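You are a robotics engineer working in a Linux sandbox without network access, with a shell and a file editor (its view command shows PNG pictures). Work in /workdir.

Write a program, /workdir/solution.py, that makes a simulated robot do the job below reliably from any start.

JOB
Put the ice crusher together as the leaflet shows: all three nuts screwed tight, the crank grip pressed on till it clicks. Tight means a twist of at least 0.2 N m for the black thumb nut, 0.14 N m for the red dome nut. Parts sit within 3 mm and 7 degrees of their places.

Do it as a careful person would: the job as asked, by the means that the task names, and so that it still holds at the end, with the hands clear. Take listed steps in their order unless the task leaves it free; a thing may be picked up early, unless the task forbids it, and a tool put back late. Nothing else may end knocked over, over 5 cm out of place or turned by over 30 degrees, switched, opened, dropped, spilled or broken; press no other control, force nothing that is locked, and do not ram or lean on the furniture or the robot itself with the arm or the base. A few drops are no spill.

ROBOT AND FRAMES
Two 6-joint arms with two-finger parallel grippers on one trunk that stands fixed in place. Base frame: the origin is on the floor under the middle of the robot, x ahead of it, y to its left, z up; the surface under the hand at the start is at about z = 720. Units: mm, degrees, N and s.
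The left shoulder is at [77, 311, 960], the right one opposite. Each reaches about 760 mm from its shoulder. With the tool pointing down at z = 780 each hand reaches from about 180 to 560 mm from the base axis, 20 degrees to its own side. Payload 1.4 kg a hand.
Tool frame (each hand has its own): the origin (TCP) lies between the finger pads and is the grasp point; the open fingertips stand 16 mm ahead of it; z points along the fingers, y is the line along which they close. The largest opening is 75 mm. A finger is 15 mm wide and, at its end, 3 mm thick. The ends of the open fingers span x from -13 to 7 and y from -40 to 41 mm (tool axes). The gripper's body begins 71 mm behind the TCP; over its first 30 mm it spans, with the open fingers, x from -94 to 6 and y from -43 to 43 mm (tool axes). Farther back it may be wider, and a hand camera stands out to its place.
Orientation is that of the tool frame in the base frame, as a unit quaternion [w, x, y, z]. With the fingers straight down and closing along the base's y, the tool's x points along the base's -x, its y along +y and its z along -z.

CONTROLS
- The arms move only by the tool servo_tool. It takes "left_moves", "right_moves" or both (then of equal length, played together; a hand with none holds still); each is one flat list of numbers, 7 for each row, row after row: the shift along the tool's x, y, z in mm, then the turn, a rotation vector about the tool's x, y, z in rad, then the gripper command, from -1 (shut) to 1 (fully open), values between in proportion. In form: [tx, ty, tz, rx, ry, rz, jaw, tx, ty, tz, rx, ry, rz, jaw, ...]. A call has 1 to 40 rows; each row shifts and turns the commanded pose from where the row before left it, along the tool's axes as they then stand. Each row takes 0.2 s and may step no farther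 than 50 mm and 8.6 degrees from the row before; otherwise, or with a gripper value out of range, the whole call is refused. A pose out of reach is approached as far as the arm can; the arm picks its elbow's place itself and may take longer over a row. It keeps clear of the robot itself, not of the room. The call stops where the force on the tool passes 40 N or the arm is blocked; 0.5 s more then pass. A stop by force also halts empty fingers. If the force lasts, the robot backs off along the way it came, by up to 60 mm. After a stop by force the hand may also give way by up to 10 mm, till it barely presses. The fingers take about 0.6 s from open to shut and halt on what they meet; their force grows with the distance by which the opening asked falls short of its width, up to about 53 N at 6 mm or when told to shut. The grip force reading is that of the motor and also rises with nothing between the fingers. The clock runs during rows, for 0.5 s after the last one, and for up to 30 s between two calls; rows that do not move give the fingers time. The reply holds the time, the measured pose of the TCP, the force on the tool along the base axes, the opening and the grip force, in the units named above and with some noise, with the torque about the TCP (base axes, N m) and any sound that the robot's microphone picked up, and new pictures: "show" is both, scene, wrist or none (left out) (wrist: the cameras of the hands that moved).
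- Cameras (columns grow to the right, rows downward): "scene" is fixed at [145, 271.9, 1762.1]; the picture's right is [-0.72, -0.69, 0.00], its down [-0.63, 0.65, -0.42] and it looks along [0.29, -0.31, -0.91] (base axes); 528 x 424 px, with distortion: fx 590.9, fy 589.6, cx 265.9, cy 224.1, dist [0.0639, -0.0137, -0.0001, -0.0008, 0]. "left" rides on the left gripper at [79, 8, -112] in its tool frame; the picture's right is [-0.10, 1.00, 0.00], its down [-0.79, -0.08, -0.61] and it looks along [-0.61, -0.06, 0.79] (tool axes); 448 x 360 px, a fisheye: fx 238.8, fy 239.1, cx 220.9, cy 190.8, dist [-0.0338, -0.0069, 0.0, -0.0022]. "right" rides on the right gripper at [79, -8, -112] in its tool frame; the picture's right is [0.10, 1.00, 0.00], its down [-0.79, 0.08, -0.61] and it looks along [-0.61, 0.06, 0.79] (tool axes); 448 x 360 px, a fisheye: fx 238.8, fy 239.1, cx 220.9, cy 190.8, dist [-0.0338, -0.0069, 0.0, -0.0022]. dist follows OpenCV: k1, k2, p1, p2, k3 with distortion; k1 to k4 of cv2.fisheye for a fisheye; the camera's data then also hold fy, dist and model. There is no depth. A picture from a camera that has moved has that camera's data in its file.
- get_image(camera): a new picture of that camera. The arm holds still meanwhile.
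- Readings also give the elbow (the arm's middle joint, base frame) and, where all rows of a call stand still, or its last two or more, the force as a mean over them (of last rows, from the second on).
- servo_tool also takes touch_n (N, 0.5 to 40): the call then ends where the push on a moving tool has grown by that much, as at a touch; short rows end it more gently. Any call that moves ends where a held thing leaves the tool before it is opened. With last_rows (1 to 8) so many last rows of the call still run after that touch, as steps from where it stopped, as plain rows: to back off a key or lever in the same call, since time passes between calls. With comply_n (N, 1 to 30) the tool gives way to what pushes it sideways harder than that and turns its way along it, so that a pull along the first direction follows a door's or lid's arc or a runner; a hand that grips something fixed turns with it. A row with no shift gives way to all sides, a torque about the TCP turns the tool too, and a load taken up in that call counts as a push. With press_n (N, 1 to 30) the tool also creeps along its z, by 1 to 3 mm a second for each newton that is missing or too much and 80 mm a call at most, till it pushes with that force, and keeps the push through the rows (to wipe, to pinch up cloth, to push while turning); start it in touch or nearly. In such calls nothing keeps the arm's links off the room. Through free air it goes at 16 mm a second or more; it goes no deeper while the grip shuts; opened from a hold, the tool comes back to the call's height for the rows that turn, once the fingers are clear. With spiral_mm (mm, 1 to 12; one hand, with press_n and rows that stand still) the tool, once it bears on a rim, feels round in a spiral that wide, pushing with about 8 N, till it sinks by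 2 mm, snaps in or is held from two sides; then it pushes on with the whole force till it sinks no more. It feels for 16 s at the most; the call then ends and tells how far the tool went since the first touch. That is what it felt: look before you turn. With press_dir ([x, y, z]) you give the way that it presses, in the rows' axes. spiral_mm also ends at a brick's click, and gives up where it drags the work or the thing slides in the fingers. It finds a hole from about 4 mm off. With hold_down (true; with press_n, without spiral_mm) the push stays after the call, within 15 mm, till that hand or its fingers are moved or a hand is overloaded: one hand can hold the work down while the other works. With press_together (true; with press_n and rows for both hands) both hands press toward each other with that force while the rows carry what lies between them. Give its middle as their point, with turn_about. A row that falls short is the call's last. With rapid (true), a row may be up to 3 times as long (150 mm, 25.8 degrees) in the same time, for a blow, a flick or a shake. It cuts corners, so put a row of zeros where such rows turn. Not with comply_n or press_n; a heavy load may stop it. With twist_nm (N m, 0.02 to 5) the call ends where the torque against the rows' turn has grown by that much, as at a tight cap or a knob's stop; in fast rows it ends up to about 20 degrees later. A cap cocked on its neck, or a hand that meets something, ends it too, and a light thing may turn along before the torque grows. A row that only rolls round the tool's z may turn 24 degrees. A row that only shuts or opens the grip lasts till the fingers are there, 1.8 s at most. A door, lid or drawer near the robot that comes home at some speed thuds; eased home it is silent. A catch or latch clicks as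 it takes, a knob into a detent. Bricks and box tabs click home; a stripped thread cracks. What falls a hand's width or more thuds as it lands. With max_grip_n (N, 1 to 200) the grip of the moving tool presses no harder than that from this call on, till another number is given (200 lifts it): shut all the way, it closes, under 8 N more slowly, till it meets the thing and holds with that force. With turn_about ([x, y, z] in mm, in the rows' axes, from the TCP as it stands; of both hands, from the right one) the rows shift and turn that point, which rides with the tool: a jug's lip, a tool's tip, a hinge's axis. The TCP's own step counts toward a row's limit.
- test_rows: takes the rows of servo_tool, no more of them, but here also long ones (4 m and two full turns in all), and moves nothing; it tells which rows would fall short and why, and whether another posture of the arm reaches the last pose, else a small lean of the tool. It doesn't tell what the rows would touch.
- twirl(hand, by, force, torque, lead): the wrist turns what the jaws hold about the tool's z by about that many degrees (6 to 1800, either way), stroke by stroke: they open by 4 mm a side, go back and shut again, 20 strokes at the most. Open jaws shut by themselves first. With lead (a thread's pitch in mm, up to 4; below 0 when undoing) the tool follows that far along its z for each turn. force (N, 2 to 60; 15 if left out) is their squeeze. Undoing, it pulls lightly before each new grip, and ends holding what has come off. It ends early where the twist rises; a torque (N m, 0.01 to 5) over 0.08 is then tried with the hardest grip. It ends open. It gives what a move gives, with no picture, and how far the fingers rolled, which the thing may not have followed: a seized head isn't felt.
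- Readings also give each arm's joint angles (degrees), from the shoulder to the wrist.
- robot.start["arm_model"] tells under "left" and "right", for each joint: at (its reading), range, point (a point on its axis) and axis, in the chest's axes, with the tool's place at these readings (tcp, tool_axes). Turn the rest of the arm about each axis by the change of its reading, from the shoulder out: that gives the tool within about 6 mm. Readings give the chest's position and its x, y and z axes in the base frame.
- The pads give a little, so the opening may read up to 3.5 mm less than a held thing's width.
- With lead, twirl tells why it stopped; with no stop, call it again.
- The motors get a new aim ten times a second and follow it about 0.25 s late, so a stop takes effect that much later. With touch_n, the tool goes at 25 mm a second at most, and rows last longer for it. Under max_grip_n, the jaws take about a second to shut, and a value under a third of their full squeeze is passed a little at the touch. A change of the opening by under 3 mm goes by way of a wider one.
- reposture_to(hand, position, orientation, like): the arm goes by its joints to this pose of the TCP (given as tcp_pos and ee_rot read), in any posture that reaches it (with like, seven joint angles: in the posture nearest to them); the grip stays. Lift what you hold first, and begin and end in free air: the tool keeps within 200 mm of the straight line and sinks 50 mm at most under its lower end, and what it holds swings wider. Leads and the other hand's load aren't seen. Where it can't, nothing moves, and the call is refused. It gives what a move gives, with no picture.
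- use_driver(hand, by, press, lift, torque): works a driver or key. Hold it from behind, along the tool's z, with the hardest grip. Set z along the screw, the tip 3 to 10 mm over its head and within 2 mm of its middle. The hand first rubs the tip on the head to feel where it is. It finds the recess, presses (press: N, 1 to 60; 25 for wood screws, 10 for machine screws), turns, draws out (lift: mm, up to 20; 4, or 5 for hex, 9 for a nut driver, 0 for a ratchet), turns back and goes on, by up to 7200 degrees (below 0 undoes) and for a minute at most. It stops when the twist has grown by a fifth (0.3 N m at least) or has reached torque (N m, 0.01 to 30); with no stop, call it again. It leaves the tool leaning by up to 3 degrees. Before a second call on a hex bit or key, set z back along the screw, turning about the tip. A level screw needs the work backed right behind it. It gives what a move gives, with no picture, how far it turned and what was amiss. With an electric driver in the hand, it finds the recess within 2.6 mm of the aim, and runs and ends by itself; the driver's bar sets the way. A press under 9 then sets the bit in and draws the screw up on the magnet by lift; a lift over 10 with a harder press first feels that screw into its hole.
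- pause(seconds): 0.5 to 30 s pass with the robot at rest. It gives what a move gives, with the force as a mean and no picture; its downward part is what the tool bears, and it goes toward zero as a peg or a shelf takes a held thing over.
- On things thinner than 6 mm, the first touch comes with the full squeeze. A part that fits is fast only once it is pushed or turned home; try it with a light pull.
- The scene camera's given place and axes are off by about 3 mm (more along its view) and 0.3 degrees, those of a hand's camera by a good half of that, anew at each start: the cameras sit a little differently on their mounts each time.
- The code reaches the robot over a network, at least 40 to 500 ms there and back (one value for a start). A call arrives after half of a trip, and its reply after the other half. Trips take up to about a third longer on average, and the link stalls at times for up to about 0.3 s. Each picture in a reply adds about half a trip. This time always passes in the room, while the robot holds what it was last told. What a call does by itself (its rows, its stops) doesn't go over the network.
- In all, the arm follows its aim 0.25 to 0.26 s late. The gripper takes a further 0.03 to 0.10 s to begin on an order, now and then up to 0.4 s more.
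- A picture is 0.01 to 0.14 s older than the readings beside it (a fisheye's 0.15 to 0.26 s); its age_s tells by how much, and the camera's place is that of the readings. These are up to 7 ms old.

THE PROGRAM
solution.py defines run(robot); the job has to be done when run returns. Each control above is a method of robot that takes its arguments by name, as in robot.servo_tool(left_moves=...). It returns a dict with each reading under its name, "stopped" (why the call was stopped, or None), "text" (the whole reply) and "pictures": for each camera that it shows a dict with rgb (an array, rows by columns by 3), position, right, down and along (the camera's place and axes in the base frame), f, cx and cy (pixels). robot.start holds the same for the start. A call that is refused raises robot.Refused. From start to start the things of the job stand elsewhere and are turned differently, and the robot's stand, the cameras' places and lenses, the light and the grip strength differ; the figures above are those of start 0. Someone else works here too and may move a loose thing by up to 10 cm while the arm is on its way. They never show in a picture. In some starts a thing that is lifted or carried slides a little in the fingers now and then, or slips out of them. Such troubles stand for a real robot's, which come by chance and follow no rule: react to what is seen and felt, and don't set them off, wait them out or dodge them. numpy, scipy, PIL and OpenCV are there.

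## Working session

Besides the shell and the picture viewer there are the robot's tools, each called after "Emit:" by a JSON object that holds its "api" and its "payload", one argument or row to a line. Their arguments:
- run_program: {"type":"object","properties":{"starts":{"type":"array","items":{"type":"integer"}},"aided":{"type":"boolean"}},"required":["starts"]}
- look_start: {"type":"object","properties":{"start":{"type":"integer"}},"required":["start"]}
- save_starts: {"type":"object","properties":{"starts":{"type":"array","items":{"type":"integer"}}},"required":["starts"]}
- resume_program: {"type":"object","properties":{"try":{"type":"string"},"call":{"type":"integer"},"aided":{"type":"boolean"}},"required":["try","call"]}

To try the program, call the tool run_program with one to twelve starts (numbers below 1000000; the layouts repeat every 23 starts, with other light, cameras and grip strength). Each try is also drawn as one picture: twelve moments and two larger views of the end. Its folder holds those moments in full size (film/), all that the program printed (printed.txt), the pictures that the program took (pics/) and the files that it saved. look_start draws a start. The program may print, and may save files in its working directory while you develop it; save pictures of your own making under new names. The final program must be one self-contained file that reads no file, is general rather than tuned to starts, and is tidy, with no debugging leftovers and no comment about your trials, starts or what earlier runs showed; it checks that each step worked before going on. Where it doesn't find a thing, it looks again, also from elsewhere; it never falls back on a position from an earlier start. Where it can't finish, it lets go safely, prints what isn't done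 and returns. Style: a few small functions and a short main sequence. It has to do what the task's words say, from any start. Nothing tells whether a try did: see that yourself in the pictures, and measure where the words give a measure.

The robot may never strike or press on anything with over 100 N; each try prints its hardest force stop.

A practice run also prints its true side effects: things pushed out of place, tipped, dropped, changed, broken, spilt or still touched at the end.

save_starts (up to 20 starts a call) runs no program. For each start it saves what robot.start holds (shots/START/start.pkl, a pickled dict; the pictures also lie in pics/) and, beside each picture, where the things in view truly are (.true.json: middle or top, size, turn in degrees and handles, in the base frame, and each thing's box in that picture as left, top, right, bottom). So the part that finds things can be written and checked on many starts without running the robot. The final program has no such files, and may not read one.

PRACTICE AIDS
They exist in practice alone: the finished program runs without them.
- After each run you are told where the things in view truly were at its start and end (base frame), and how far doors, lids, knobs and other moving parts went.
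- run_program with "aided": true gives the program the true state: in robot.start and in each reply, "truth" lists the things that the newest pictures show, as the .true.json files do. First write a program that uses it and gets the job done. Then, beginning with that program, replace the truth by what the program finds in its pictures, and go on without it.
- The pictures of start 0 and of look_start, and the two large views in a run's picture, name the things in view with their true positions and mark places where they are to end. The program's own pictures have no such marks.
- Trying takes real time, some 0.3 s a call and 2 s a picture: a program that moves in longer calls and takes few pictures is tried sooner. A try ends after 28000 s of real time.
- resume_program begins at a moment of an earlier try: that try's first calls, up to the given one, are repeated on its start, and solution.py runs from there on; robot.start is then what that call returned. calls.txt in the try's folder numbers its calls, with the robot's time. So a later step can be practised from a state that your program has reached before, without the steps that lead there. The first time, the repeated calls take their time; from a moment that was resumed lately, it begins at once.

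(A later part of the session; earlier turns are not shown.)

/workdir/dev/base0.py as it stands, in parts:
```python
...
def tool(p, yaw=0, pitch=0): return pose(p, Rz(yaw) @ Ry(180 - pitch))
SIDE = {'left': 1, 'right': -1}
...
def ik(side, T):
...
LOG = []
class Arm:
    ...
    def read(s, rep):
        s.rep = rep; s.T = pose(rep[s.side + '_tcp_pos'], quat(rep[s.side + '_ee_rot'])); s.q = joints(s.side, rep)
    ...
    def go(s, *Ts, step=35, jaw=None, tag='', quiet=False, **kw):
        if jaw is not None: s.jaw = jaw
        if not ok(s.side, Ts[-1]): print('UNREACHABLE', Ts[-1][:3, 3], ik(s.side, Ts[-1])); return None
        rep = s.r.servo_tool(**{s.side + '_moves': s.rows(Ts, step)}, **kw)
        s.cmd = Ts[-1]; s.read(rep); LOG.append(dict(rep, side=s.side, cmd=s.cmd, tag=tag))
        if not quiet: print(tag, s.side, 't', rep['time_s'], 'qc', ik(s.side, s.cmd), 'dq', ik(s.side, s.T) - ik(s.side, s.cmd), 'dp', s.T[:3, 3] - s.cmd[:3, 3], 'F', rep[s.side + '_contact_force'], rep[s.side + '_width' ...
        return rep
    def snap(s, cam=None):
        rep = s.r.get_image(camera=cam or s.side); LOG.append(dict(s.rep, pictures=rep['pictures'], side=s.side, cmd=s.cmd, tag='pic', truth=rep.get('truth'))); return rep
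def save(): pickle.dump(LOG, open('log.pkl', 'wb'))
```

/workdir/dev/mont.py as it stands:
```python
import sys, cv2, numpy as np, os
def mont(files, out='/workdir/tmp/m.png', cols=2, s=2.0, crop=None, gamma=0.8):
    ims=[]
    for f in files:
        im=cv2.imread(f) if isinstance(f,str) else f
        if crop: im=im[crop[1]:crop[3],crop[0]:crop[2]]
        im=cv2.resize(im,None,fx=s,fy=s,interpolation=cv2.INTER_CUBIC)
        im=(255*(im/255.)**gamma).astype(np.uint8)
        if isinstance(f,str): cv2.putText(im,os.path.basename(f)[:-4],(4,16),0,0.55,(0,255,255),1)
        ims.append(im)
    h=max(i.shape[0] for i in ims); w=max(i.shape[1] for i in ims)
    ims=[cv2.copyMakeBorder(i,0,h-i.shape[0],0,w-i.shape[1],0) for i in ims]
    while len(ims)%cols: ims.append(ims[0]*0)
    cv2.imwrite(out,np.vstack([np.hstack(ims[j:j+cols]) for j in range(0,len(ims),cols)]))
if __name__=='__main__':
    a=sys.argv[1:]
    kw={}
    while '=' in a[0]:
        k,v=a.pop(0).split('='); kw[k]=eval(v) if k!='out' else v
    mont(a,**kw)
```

View /workdir/tmp/m.png

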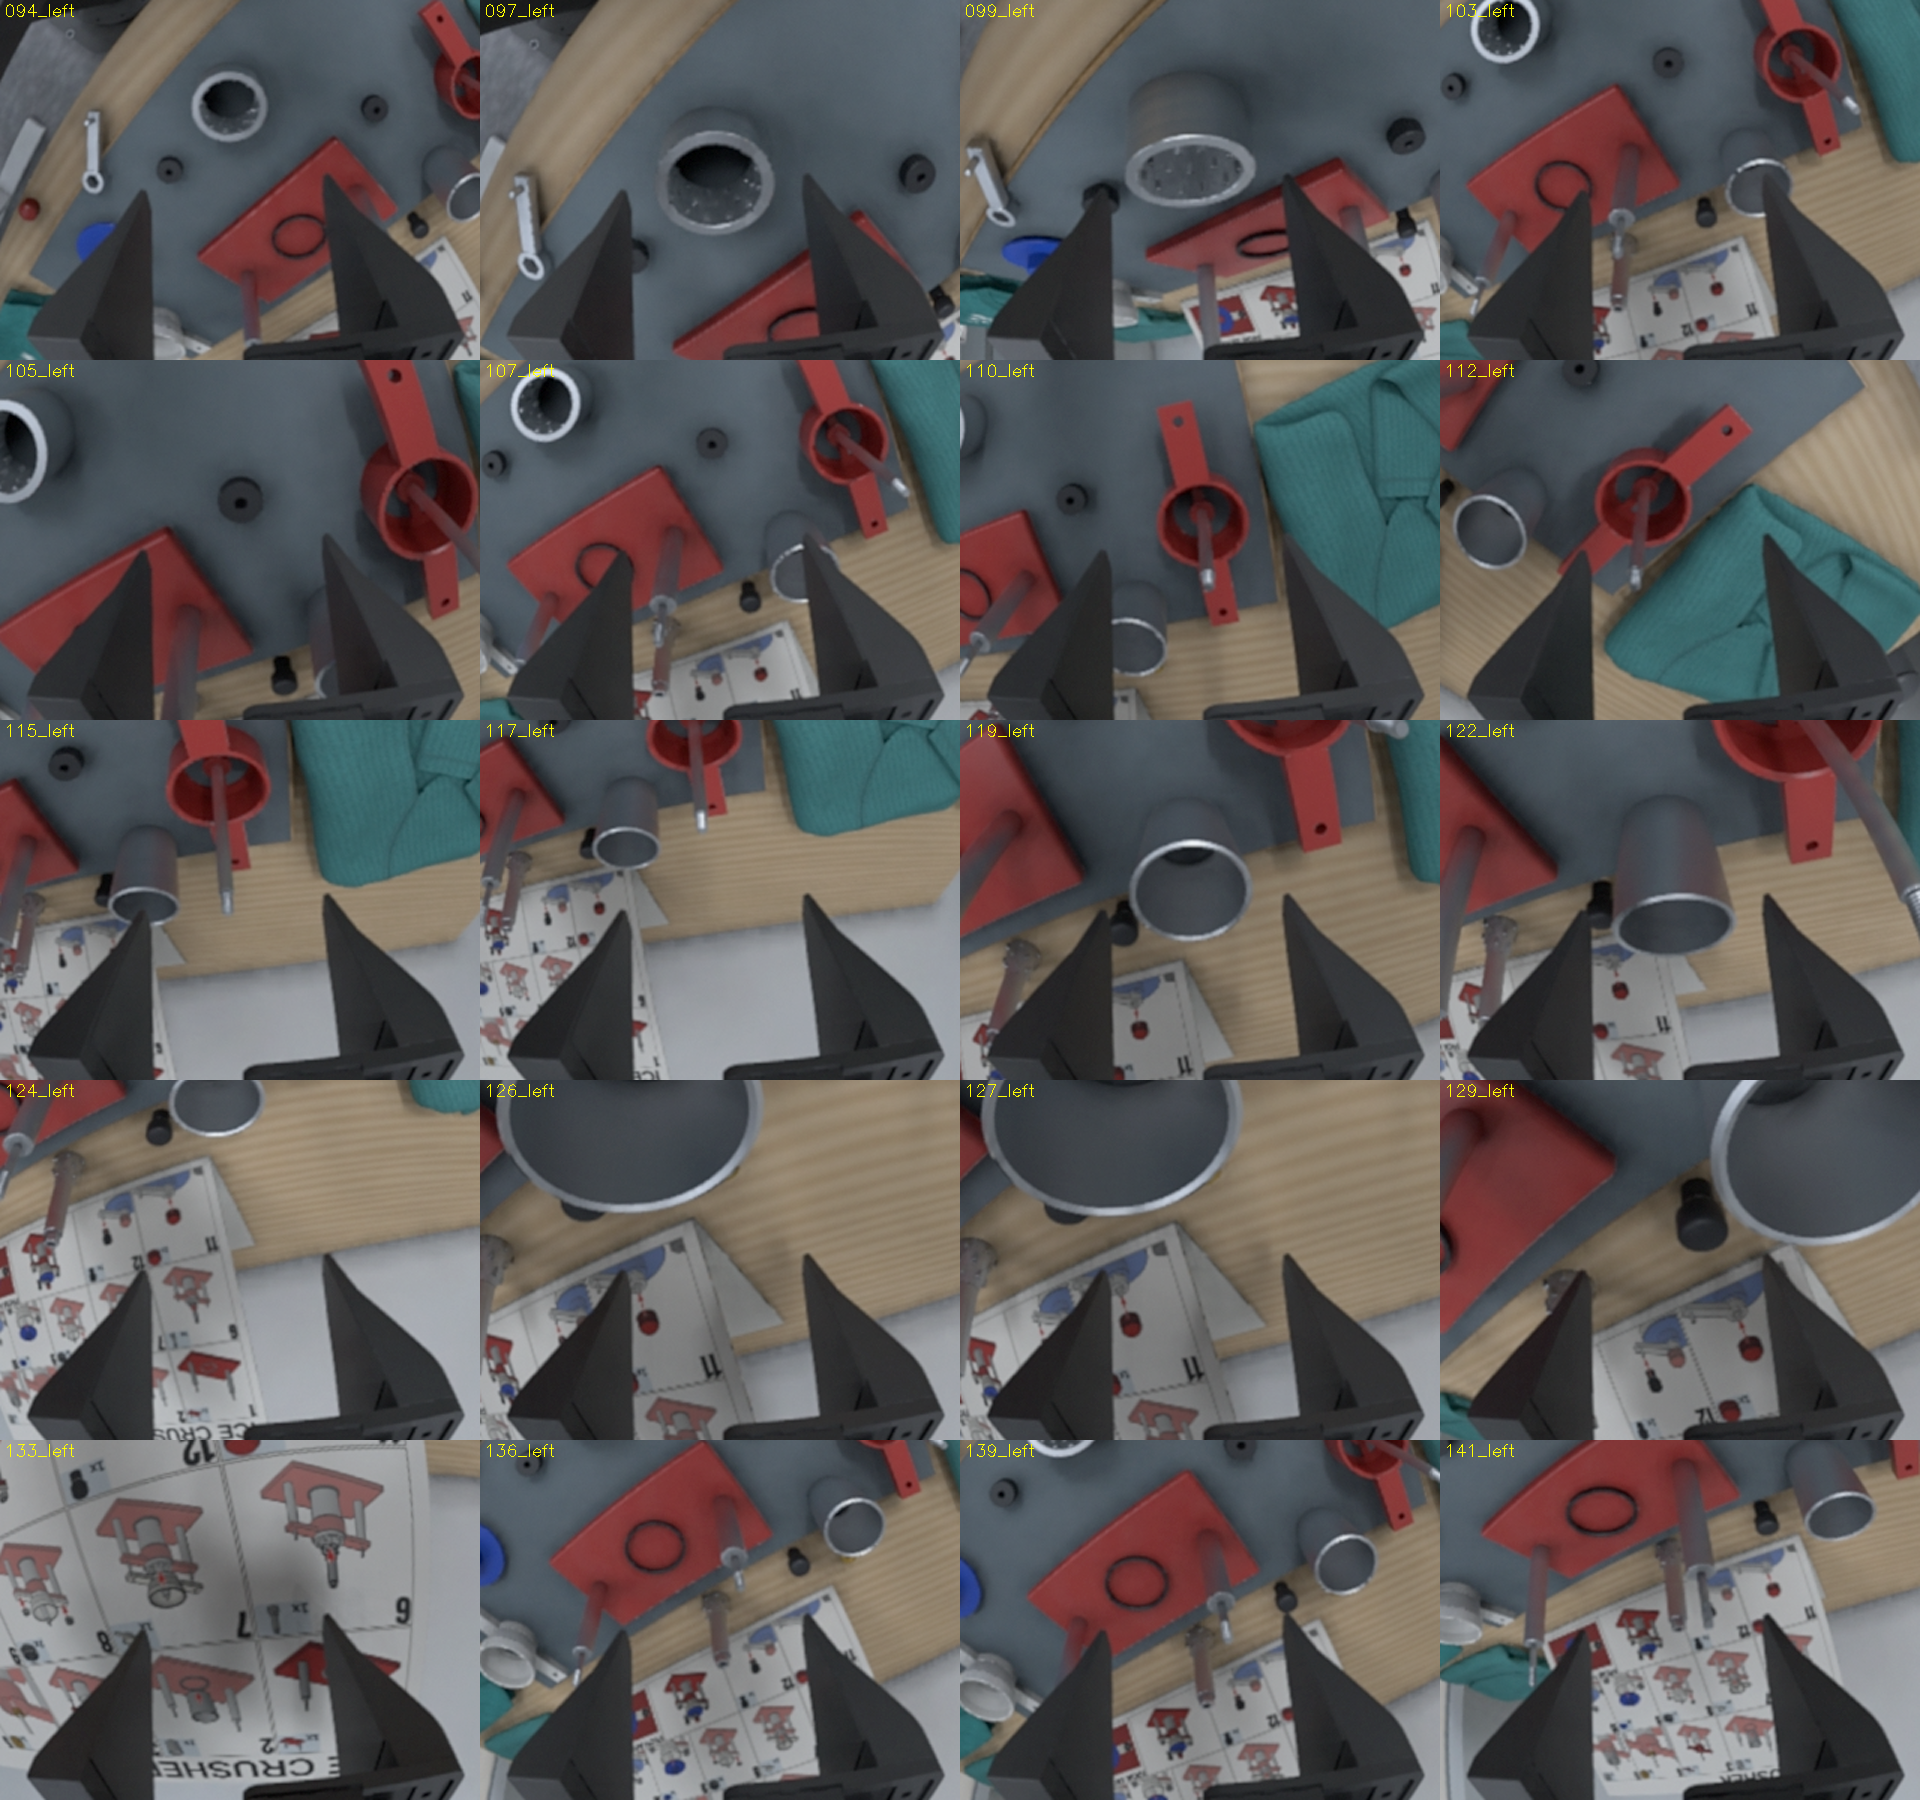

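```bash
cd /workdir; cat >> dev/base0.py <<'EOF'
def over(a, x, y, z, yaw, pitch):
    h = np.degrees(np.arctan2(y - 300 * SIDE[a.side], x - 60))
    return tool([x, y, z], h + yaw, pitch)
def extra(rep):
    skip = ('tcp_pos', 'ee_rot', 'contact_force', 'moment', 'width', 'grip_force', 'joint angles', 'elbow', 'chest', 'joints allow', 'time_s')
    return [l for l in rep['text'].split('\n') if not any(k in l.split(':')[0] for k in skip)]
def call(a, name, tag='', **kw):
    t0 = a.rep['time_s']
    try: rep = getattr(a.r, name)(**kw)
    except a.r.Refused as e:
        print('REFUSED', name, e); return None
    a.read(rep); LOG.append(dict(rep, side=a.side, cmd=a.cmd, tag=tag or name))
    print(tag, name, 'dt %.1f' % (rep['time_s'] - t0), 'q', a.q, 'dq', ik(a.side, a.T) - ik(a.side, a.cmd), 'dp', a.T[:3, 3] - a.cmd[:3, 3], 'F', rep[a.side + '_contact_force'], 'w', rep[a.side + '_width'], rep[a.side + '_grip_force'], rep['stopped'], extra(rep))
    return rep
def jump(a, T):
    old, a.cmd = a.cmd, T
    x, y, z, w = Rot.from_matrix(T[:3, :3]).as_quat()
    rep = call(a, 'reposture_to', hand=a.side, position=[float(v) for v in T[:3, 3]], orientation=[float(w), float(x), float(y), float(z)])
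    if rep is None: a.cmd = old
    return rep
EOF
cat dev/base0.py > solution.py; cat >> solution.py <<'EOF'
def run(robot):
    L, R = Arm(robot, 'left'), Arm(robot, 'right')
    LOG.append(dict(robot.start, side='right', tag='start'))
    jump(R, tool([450, -200, 1050], 0, 70))
    jump(L, tool([450, 300, 1050], 0, 70))
    for j in (1, 0.3, -0.3, -1):
        for a in (L, R):
            a.go(a.cmd, jaw=j, tag='jaw'); a.snap()
    R.jaw = L.jaw = 1
    jump(R, tool([380, -70, 1000], 0, 10)); R.go(R.cmd)
    jump(L, tool([400, 130, 1080], -80, 55)); L.go(L.cmd); L.snap(); R.snap(); R.snap('scene')
    for yaw in (60, 120, -50):
        jump(R, tool([360, -70, 990], yaw, 0)); L.snap(); R.snap()
    R.go(R.cmd, jaw=-1); L.snap(); R.go(R.cmd, jaw=1)
    jump(L, tool([300, 400, 990], 0, 10))
    jump(R, tool([380, -130, 900], 30, 0))
    call(R, 'twirl', hand='right', by=200, force=10)
    R.go(R.cmd, jaw=1)
    def visit(a, x, y, z, views, up=900):
        first = over(a, x, y, z, *views[0]); high = first.copy(); high[2, 3] = max(up, z)
        jump(a, high); a.snap()
        for v in views:
            rep = a.go(over(a, x, y, z, *v), tag='view')
            if rep:
                a.snap()
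                if any('reach' in k for k in rep): print(extra(rep)); break
        high = a.T.copy(); high[2, 3] = max(up, z); a.cmd = a.T; a.go(high, quiet=True)
    visit(R, 275, -52, 768, [(-60, 0), (-60, 25)], 860)
    visit(R, 340, -17, 762, [(0, 0), (0, 25)], 860)
    visit(R, 347, -151, 778, [(0, 0), (0, 35)], 860)
    visit(R, 460, -231, 805, [(0, 0), (60, 0), (60, 35)], 890)
    jump(R, over(R, 470, -60, 930, 0, 20)); R.snap()
    R.go(over(R, 478, -60, 900, 0, 45)); R.snap()
    R.go(over(R, 600, -150, 960, 0, 50))
    for y in (-230, -130):
        R.go(tool([700, y, 880], 5, 55)); R.snap()
        R.go(tool([660, y, 820], 5, 40)); R.snap()
    R.go(over(R, 600, -150, 970, 0, 50))
    R.go(over(R, 600, -10, 960, 0, 50)); R.snap()
    R.go(over(R, 600, 5, 910, -20, 50)); R.snap()
    R.go(over(R, 600, -10, 960, 0, 50))
    jump(R, over(R, 400, -85, 800, 0, 0)); R.go(R.cmd, jaw=-1)
    low = R.cmd.copy(); low[2, 3] = 720
    rep = R.go(low, touch_n=8, step=10); print(extra(rep)); print(R.T[:3, 3])
    R.cmd = R.T; up = R.T.copy(); up[2, 3] += 30
    R.go(up); R.snap(); jump(R, up)
    low = R.cmd.copy(); low[2, 3] -= 25; R.go(low)
    rep = R.go(R.cmd, R.cmd, R.cmd, R.cmd, R.cmd, press_n=5); print(extra(rep))
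    R.go(up)
    save()
EOF
```

```text
(no output)
```

Emit:
{"api": "run_program", "payload": {
  "starts": [0],
  "aided": true
}}

```text
start 0: the program ran to its end; ended at 102 s after 99 calls; force stops 1, the hardest at 40 N; side effects: mill foot is still touched; picture: runs/005_start0/film.png
truly, at the start (base frame, mm): crusher stand middle [482.0, 14.0, 803.0], turned -90.0 degrees; steel catch cup middle [540.0, 184.0, 763.0], turned 3.0 degrees; red mill housing middle [467.0, 259.0, 792.0], turned 0.0 degrees; brass bush middle [618.0, 175.0, 726.0], turned -36.0 degrees; toothed ring middle [326.0, 73.0, 748.0], turned 4.0 degrees; toothed rotor middle [596.0, 11.0, 769.0], turned -100.0 degrees; white hopper middle [467.0, -231.0, 754.0], turned 0.0 degrees; blue hopper lid middle [347.0, -151.0, 741.0], turned 180.0 degrees; crank arm middle [263.0, -52.0, 738.0], turned 124.0 degrees; black thumb nut middle [333.0, -17.0, 736.0], turned -151.0 degrees; black thumb nut middle [427.0, 160.0, 736.0], turned 49.0 degrees; red dome nut middle [236.0, -173.0, 730.0], turned 64.0 degrees; black crank grip middle [587.0, 120.0, 737.0], turned -174.0 degrees; crusher parts board middle [422.0, 14.0, 724.0], turned -90.0 degrees; teal t-shirt middle [490.0, 478.0, 734.0]; folded teal t-shirt middle [402.0, -485.0, 749.0], turned 1.0 degrees
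truly, at the end (base frame, mm): crusher stand middle [480.0, 13.0, 803.0], turned -91.0 degrees; steel catch cup middle [540.0, 184.0, 763.0], turned 3.0 degrees; red mill housing middle [467.0, 259.0, 792.0], turned 0.0 degrees; brass bush middle [618.0, 175.0, 726.0], turned -36.0 degrees; toothed ring middle [326.0, 73.0, 748.0], turned 4.0 degrees; toothed rotor middle [596.0, 11.0, 769.0], turned -100.0 degrees; white hopper middle [467.0, -231.0, 754.0], turned 0.0 degrees; blue hopper lid middle [347.0, -151.0, 741.0], turned 180.0 degrees; crank arm middle [263.0, -52.0, 738.0], turned 124.0 degrees; black thumb nut middle [333.0, -17.0, 736.0], turned -151.0 degrees; black thumb nut middle [427.0, 160.0, 736.0], turned 49.0 degrees; red dome nut middle [236.0, -173.0, 730.0], turned 64.0 degrees; black crank grip middle [587.0, 120.0, 737.0], turned -174.0 degrees; crusher parts board middle [422.0, 14.0, 724.0], turned -90.0 degrees; leaflet middle [746.0, -70.0, 853.0], turned -91.0 degrees; teal t-shirt middle [490.0, 478.0, 734.0]
37 26.18  0.   -0.  ] dq [ 0.   -1.53  1.32 -1.39 -0.69  0.55] dp [ 0.8 -1.3 10.2] F [-9.9, -4.9, -2.5] 75.0 None
 right t 89.8 qc [ 33.14  50.22  59.98  22.3  -17.92  15.74] dq [-0.14 -1.31  0.67  0.66  1.31 -1.08] dp [-3.7 -0.7  6.7] F [-3.6, -2.7, 0.5] 75.0 None
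 right t 91.5 qc [28.24 44.45 59.37 26.18  0.   -0.  ] dq [ 0.13  1.87  0.7  -1.47 -2.1   1.63] dp [  3.5  -2.  -20.3] F [1.8, 1.7, -3.6] 75.0 None
 reposture_to dt 1.5 q [31.5 46.5 77.2 46.  -0.5  0.4] dq [-0.79 -0.84 -2.27 -7.22 -0.57  0.38] dp [43.  18.3 11.6] F [-0.4, 0.4, -1.1] w 75.0 0.1 stopped (right hand): the force on the tool passed its limit at 40 N (the readings are from after the stop); the commanded pose is now the measured one ['stops so far: 1, the hardest at 40 N', 'stopped (right hand): the force on the tool passed its limit at 40 N (the readings are from after the stop); the commanded pose is now the measured one']
 right t 94.3 qc [32.31 47.33 79.44 53.23 -0.    0.  ] dq [-1.19 -0.88 -2.24 -8.01 -1.11  0.36] dp [48.3 15.9 11.8] F [0.4, -0.4, 0.7] 14.6 None
 right t 96.1 qc [32.31 56.5  82.46 41.05 -0.    0.  ] dq [ -1.26 -10.09  -5.21   4.19  -1.22   0.4 ] dp [48.5 15.1 91.9] F [0.1, -0.2, 0.4] 14.6 stopped in row 3 (right hand): the force on the tool changed by as much as was asked; the commanded pose now lies on the row's line, as far along as the tool got
['stops so far: 1, the hardest at 40 N', "stopped in row 3 (right hand): the force on the tool changed by as much as was asked; the commanded pose now lies on the row's line, as far along as the tool got"]
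[448.5 -69.9 811.9]
 right t 97.1 qc [31.05 44.23 73.99 50.68 -1.22  0.4 ] dq [ 0.02  2.01  2.28 -2.95  0.35  0.23] dp [ -4.6  -1.2 -24.7] F [-5.4, -3.4, -9.1] 14.6 None
 reposture_to dt 1.3 q [31.  46.2 76.2 48.  -0.9  0.8] dq [ 0.05  1.96  2.26 -2.74  0.26  0.37] dp [ -5.2  -1.5 -24.2] F [-5.3, -2.5, -8.6] w 14.5 52.8 None ['stops so far: 1, the hardest at 40 N']
 right t 99.3 qc [31.05 46.01 76.77 46.12 -1.22  0.4 ] dq [-0.06  0.45 -0.18  1.    0.58  0.29] dp [-4.5 -1.  -2.7] F [2.8, 1.1, -1.6] 14.5 None
 right t 101.1 qc [31.05 46.01 76.77 46.12 -1.22  0.4 ] dq [-0.16  0.7  -0.05  0.67  0.85  0.2 ] dp [-4.4 -1.1 -5.1] F [-1.1, -1.8, 3.1] 14.5 None
['left_mean force: [0.21, 0.24, 0.05]', 'right_mean force: [0.18, -0.48, 0.43]', 'stops so far: 1, the hardest at 40 N']
 right t 102.0 qc [31.05 44.23 73.99 50.68 -1.22  0.4 ] dq [-0.15  2.27  2.75 -3.56  0.76  0.21] dp [ -5.2  -1.7 -28.6] F [-8.7, -4.7, -6.5] 14.5 None
```

```bash
cd /workdir; head -62 runs/005_start0/printed.txt | cut -c1-330 | grep -v "^jaw\|^view" | head -32;  F=($(ls runs/005_start0/pics/*.png)); echo ${#F[@]}; python3 dev/mont.py cols=4 s=1.1 ${F[@]:3:18}
```

```text
 reposture_to dt 1.3 q [ 21.5 -14.9 127.1   2.8 -19.    8.8] dq [-0.42  0.44 -0.93  4.02  1.52  0.93] dp [ -5.1   0.1 -10. ] F [2.6, 0.0, 2.3] w 75.1 0.1 None []
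 reposture_to dt 2.7 q [  0.1 -19.4 130.4   2.8  -0.5   2. ] dq [ 0.1   0.7  -1.18  4.31 -0.36  1.92] dp [ -5.4   1.1 -10.6] F [5.0, 0.5, 2.0] w 74.9 0.1 None []
 reposture_to dt 2.0 q [34.4 28.5 62.9 77.8 -6.6 32.8] dq [-0.14 -0.56  0.58 -2.45 -0.92 -1.27] dp [8.8 0.6 1.2] F [-5.4, -5.3, -3.6] w 0.0 41.2 None []
 right t 17.2 qc [34.52 29.24 62.09 80.41 -5.65 34.11] dq [-0.19 -0.66  0.38 -0.09 -0.45 -0.47] dp [ 0.4 -3.3  2.6] F [-2.2, -2.5, -2.2] 75.2 None
 reposture_to dt 6.4 q [-10.6   4.9  86.7  58.2 -47.2  53.5] dq [ 0.18 -0.87  1.32 -3.68  2.71 -2.93] dp [ 9.2  5.2 -1.4] F [-5.7, -0.9, -4.7] w 0.4 40.8 None []
 left t 20.1 qc [-10.71   5.84  85.36  62.01 -50.02  56.61] dq [ 0.12 -0.71  0.69 -0.23  0.96 -0.22] dp [-1.   3.2 -0.8] F [-6.5, -0.7, -4.5] 75.0 None
 reposture_to dt 5.1 q [ 39.6  33.5  58.4  85.1  -0.7 -16.3] dq [-0.25 -1.91  2.79 -3.92 -0.63  4.04] dp [ 4.4  3.  -0.6] F [-7.8, -6.3, -5.4] w 75.2 0.0 None []
 reposture_to dt 1.9 q [ 43.8  27.1  69.4  84.6  -0.5 -72. ] dq [-0.24  0.98 -0.65  0.72 -0.5   4.03] dp [-0.9 -3.9 -2.8] F [5.5, 4.8, 2.4] w 75.2 0.0 None []
 reposture_to dt 2.7 q [31.3 26.6 70.5 83.8 -0.5 77.4] dq [ 0.41  1.43 -0.85  0.42 -0.57 -3.43] dp [-1.   0.  -5.6] F [6.2, 3.6, 2.1] w 75.2 0.1 None []
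 right t 28.9 qc [30.88 25.15 71.46 83.39 -0.   80.88] dq [ 0.32  1.56 -1.02  0.53 -0.45 -0.39] dp [ 1.1  1.5 -5.7] F [4.2, 3.7, 1.7] 0.0 None
 right t 30.6 qc [30.88 25.15 71.46 83.39 -0.   80.88] dq [ 0.3   1.55 -1.    0.52 -0.45 -0.4 ] dp [ 1.1  1.4 -5.7] F [3.7, 3.6, 1.4] 75.0 None
 reposture_to dt 11.8 q [ 21.5  -1.2 102.8  68.6  -6.7  23.9] dq [ 0.12  1.1  -0.89 -0.66 -3.09  2.84] dp [ 9.7 -3.1 -0.9] F [4.5, 2.2, 2.0] w 75.0 0.1 None []
 reposture_to dt 2.8 q [28.6 30.9 81.7 67.1 -0.6  2.4] dq [ 0.46 -0.68 -0.68  1.07 -0.67  4.22] dp [-2.4  3.5  7.3] F [1.2, 1.6, 1.4] w 75.0 0.0 None []
 twirl dt 6.9 q [28.5 30.9 82.1 66.2 -0.5 -1.4] dq [ 0.32 -0.53 -0.45  0.28 -0.52  0.41] dp [1.  1.5 5. ] F [1.1, 1.7, 1.4] w 0.0 41.4 the jaws are shut, and hold nothing ['left_mean force: [4.15, 2.19, 1.55]', 'right_mean force: [0.94, 1.26, 1.68]', 'fingers rolled: 0.0', 'strokes: 0', 'stopped: the jaws are shut, and hold noth
 right t 41.6 qc [28.2  31.53 82.43 66.04  0.   -1.8 ] dq [ 0.32 -0.55 -0.39  0.24 -0.52  0.41] dp [0.9 1.4 4.9] F [1.9, 0.7, 1.8] 74.8 None
 reposture_to dt 1.3 q [ 42.9  24.2 104.4  53.8  -0.1  49.8] dq [-0.02  1.51 -0.75  1.67 -0.1  -3.94] dp [-4.  -6.8 -4.5] F [5.4, 4.5, -1.0] w 74.8 0.0 None []
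["right hand out of reach, approached as far as the arm can: row 3 (row 3: the arm would meet the robot's body; short by 0.0 mm and 6.0 degrees)"]
 reposture_to dt 1.4 q [45.8 40.5 76.4 61.1 -1.2  3.6] dq [ 0.47 -1.44  1.71 -2.37 -1.21  3.66] dp [0.7 4.4 1.7] F [-6.6, -6.1, -0.7] w 74.8 0.0 None []
 reposture_to dt 1.2 q [ 26.9  24.8 101.8  50.4   0.1  -0.7] dq [-0.58 -0.88  0.98 -3.07  0.13 -0.68] dp [ 9.3  0.9 -0.6] F [-5.4, -4.1, -0.3] w 75.0 0.0 None []
 reposture_to dt 1.7 q [ 9.7 41.3 68.1 68.4  0.3 -0.4] dq [-0.03 -1.35  1.49 -2.35  0.28 -0.34] dp [4.5 1.1 2. ] F [-7.2, -1.3, -0.7] w 75.0 0.1 None []
 reposture_to dt 1.4 q [31.3 36.4 66.5 54.9  3.2 -4. ] dq [ 0.93 -1.4   1.13 -1.86  3.23 -4.07] dp [-3.9 14.   6.9] F [-8.3, -3.2, -1.9] w 75.0 0.0 None []
 right t 74.8 qc [ 29.86  20.88 107.63   6.49   0.    -0.  ] dq [ 0.46  1.76 -0.88  2.48  0.16 -0.4 ] dp [ -7.3   0.4 -14.3] F [5.8, 4.9, -1.6] 75.0 None
 right t 76.9 qc [15.52 30.84 81.7  17.46 -0.   -0.  ] dq [-0.01 -1.48  0.97 -1.71  0.36 -0.57] dp [ 1.4  0.9 11.8] F [-7.3, -3.6, -0.9] 75.0 None
 right t 78.7 qc [ 6.5  52.38 66.85  5.79 -1.23  0.86] dq [ 0.17 -1.35  1.56  1.1   0.53 -0.58] dp [-8.4  2.1  0.1] F [-10.8, -0.9, 0.2] 75.0 None
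 right t 80.5 qc [ 6.88 57.   63.2  19.82 -1.21  1.44] dq [-0.05 -1.27  1.33 -1.34  0.53 -0.62] dp [1.3 0.7 7.3] F [-12.5, -1.0, 0.3] 75.0 None
 right t 82.4 qc [16.85 58.3  55.55 11.73 -9.68  6.86] dq [-0.18 -1.83  1.1   0.77  1.51 -0.72] dp [-4.2  0.6  9.8] F [-11.2, -3.5, 0.5] 75.0 None
 right t 84.2 qc [17.25 63.67 50.18 26.8  -7.84  9.44] dq [-0.33 -1.44  1.63 -1.37 -0.56 -0.28] dp [ 2.5 -4.9  7.7] F [-13.8, -4.8, -0.4] 75.0 None
 right t 86.3 qc [15.52 30.52 79.89 19.59 -0.   -0.  ] dq [ 0.52  1.37 -1.34  0.53 -1.24  0.93] dp [ 2.8  3.1 -4.9] F [8.4, 3.5, 2.5] 75.0 None
 right t 88.0 qc [28.24 44.45 59.37 26.18  0.   -0.  ] dq [ 0.   -1.53  1.32 -1.39 -0.69  0.55] dp [ 0.8 -1.3 10.2] F [-9.9, -4.9, -2.5] 75.0 None
 right t 89.8 qc [ 33.14  50.22  59.98  22.3  -17.92  15.74] dq [-0.14 -1.31  0.67  0.66  1.31 -1.08] dp [-3.7 -0.7  6.7] F [-3.6, -2.7, 0.5] 75.0 None
 right t 91.5 qc [28.24 44.45 59.37 26.18  0.   -0.  ] dq [ 0.13  1.87  0.7  -1.47 -2.1   1.63] dp [  3.5  -2.  -20.3] F [1.8, 1.7, -3.6] 75.0 None
 reposture_to dt 1.5 q [31.5 46.5 77.2 46.  -0.5  0.4] dq [-0.79 -0.84 -2.27 -7.22 -0.57  0.38] dp [43.  18.3 11.6] F [-0.4, 0.4, -1.1] w 75.0 0.1 stopped (right hand): the force on the tool passed its limit at 40 N (the readings are from after the stop); the commanded pose is now the measured one ['stops so far: 1, the hardest 
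43
```

View /workdir/tmp/m.png

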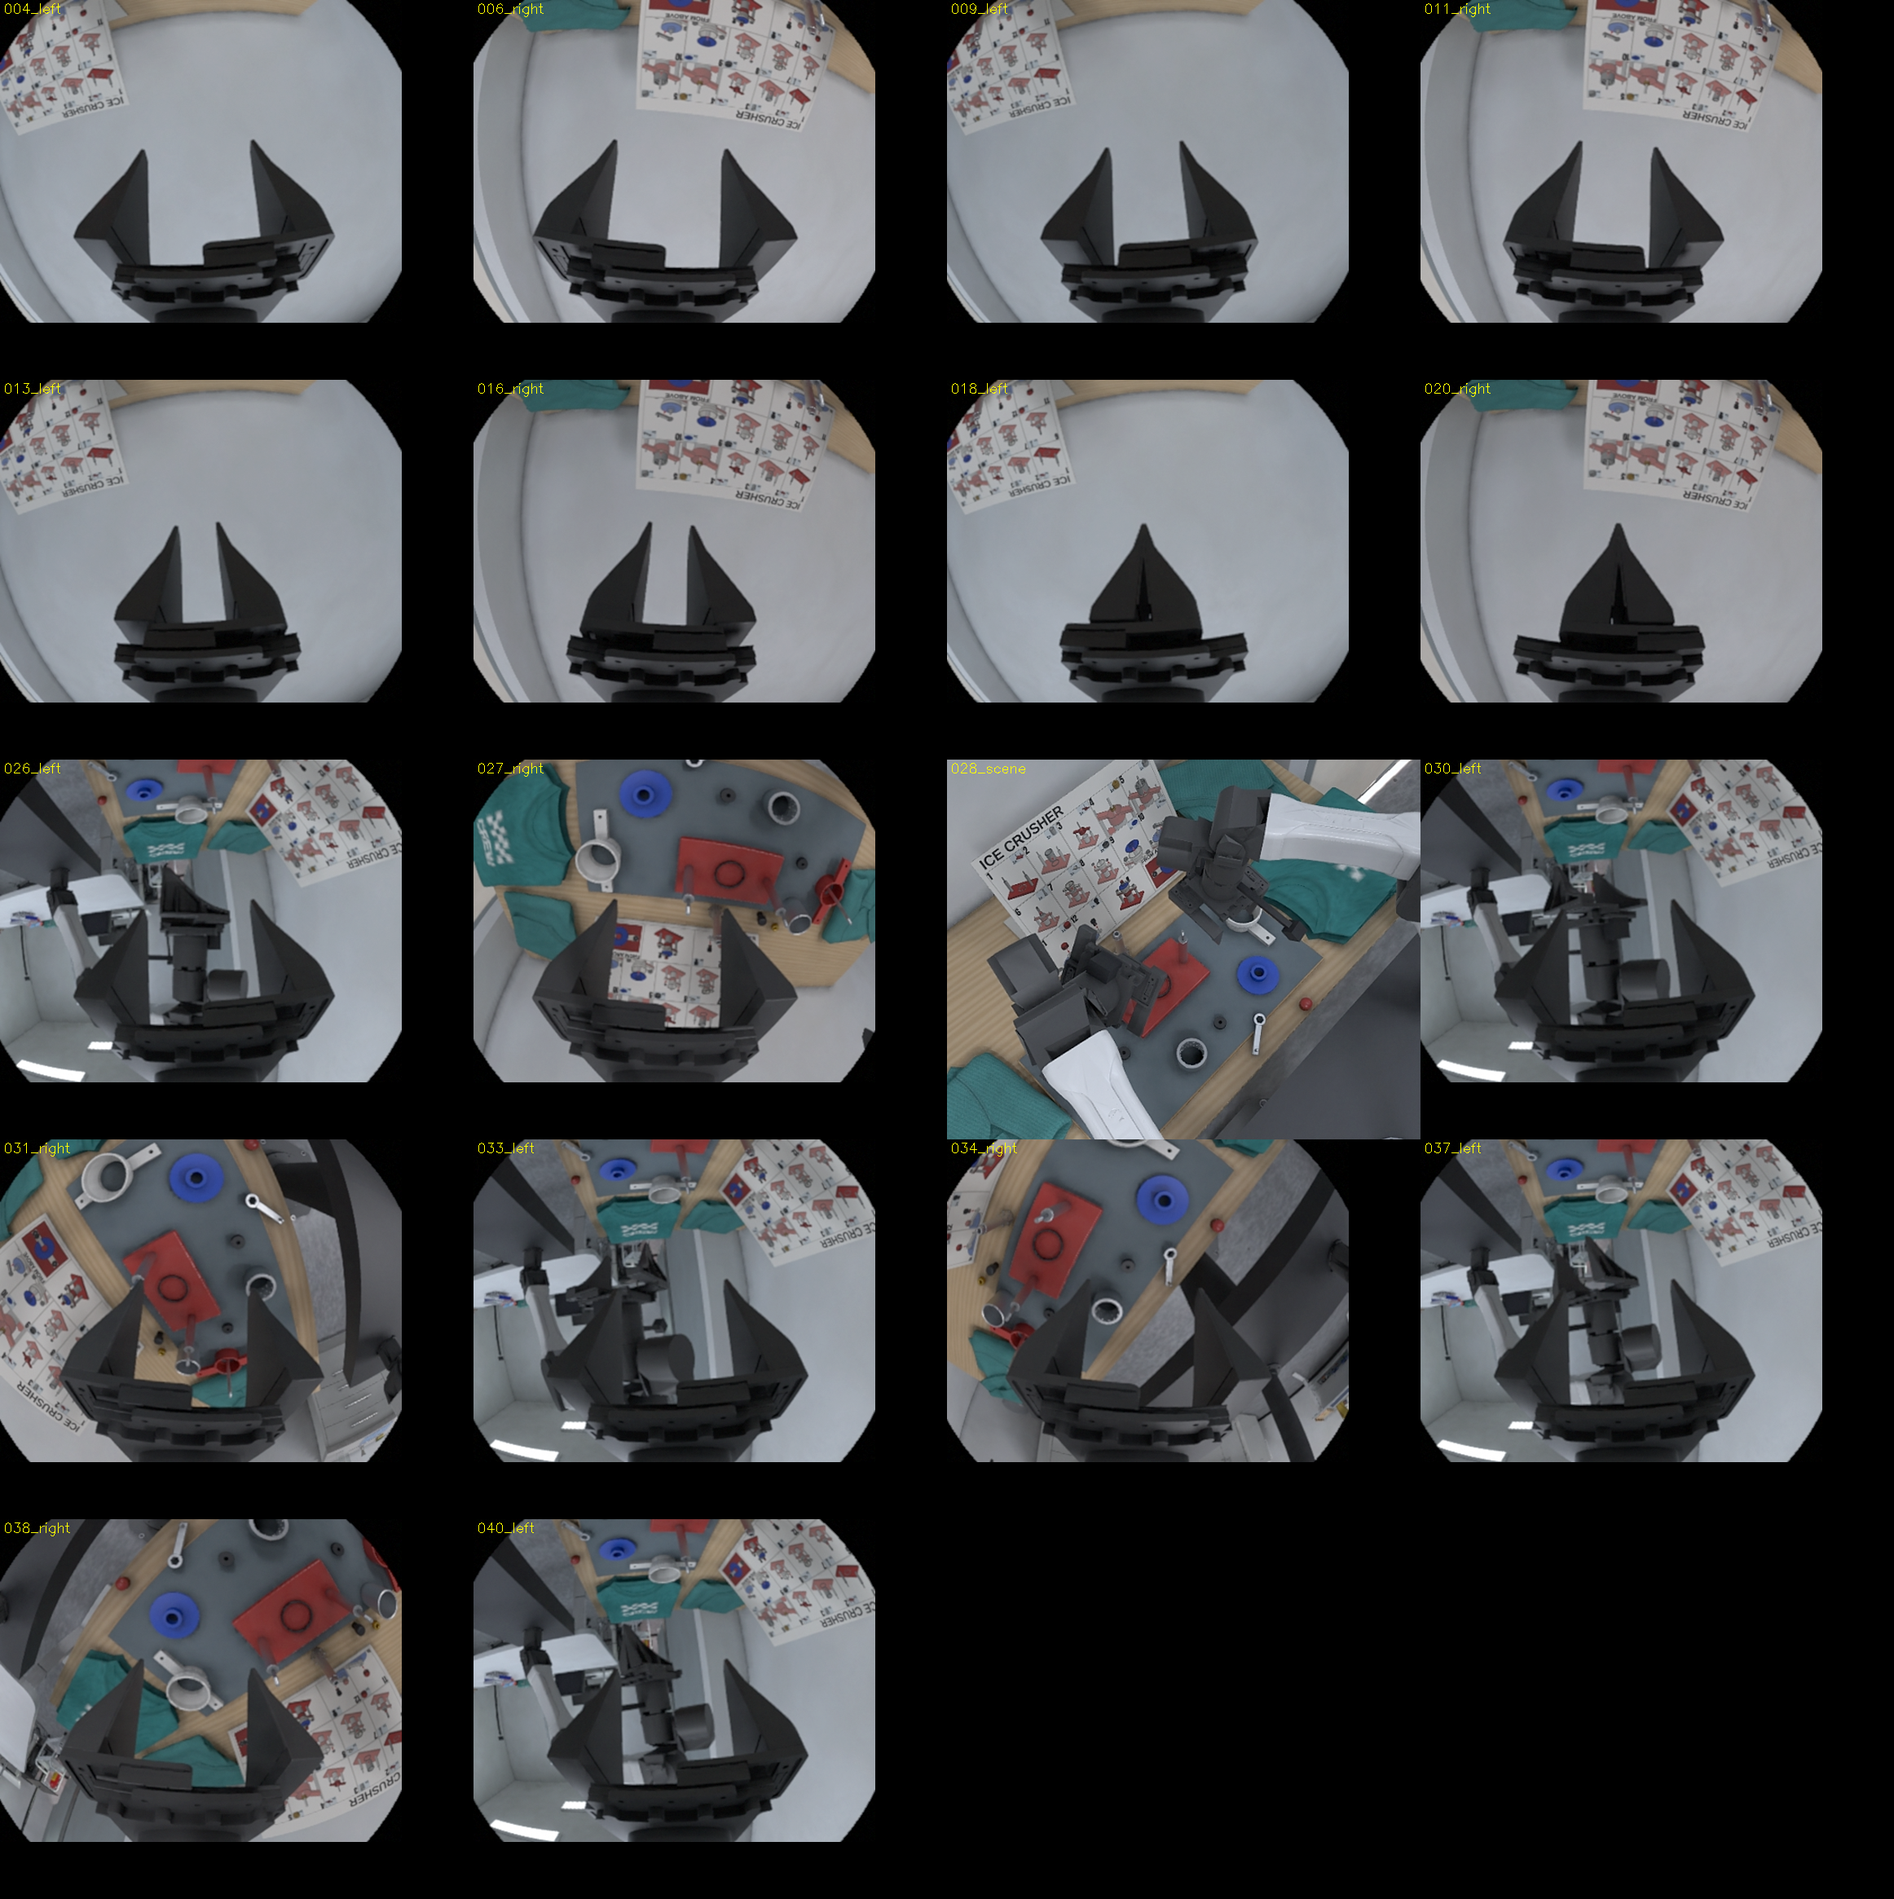

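```bash
cd /workdir; P=runs/005_start0/pics; python3 dev/mont.py out=tmp/a.png cols=4 s=2.5 gamma=0.55 "crop=(140,90,290,290)" $P/026_left.png $P/030_left.png $P/037_left.png $P/040_left.png; F=($(ls $P/*_right.png)); python3 dev/mont.py cols=4 s=2 "crop=(120,70,320,220)" ${F[@]:9:24}
```

```text
(no output)
```

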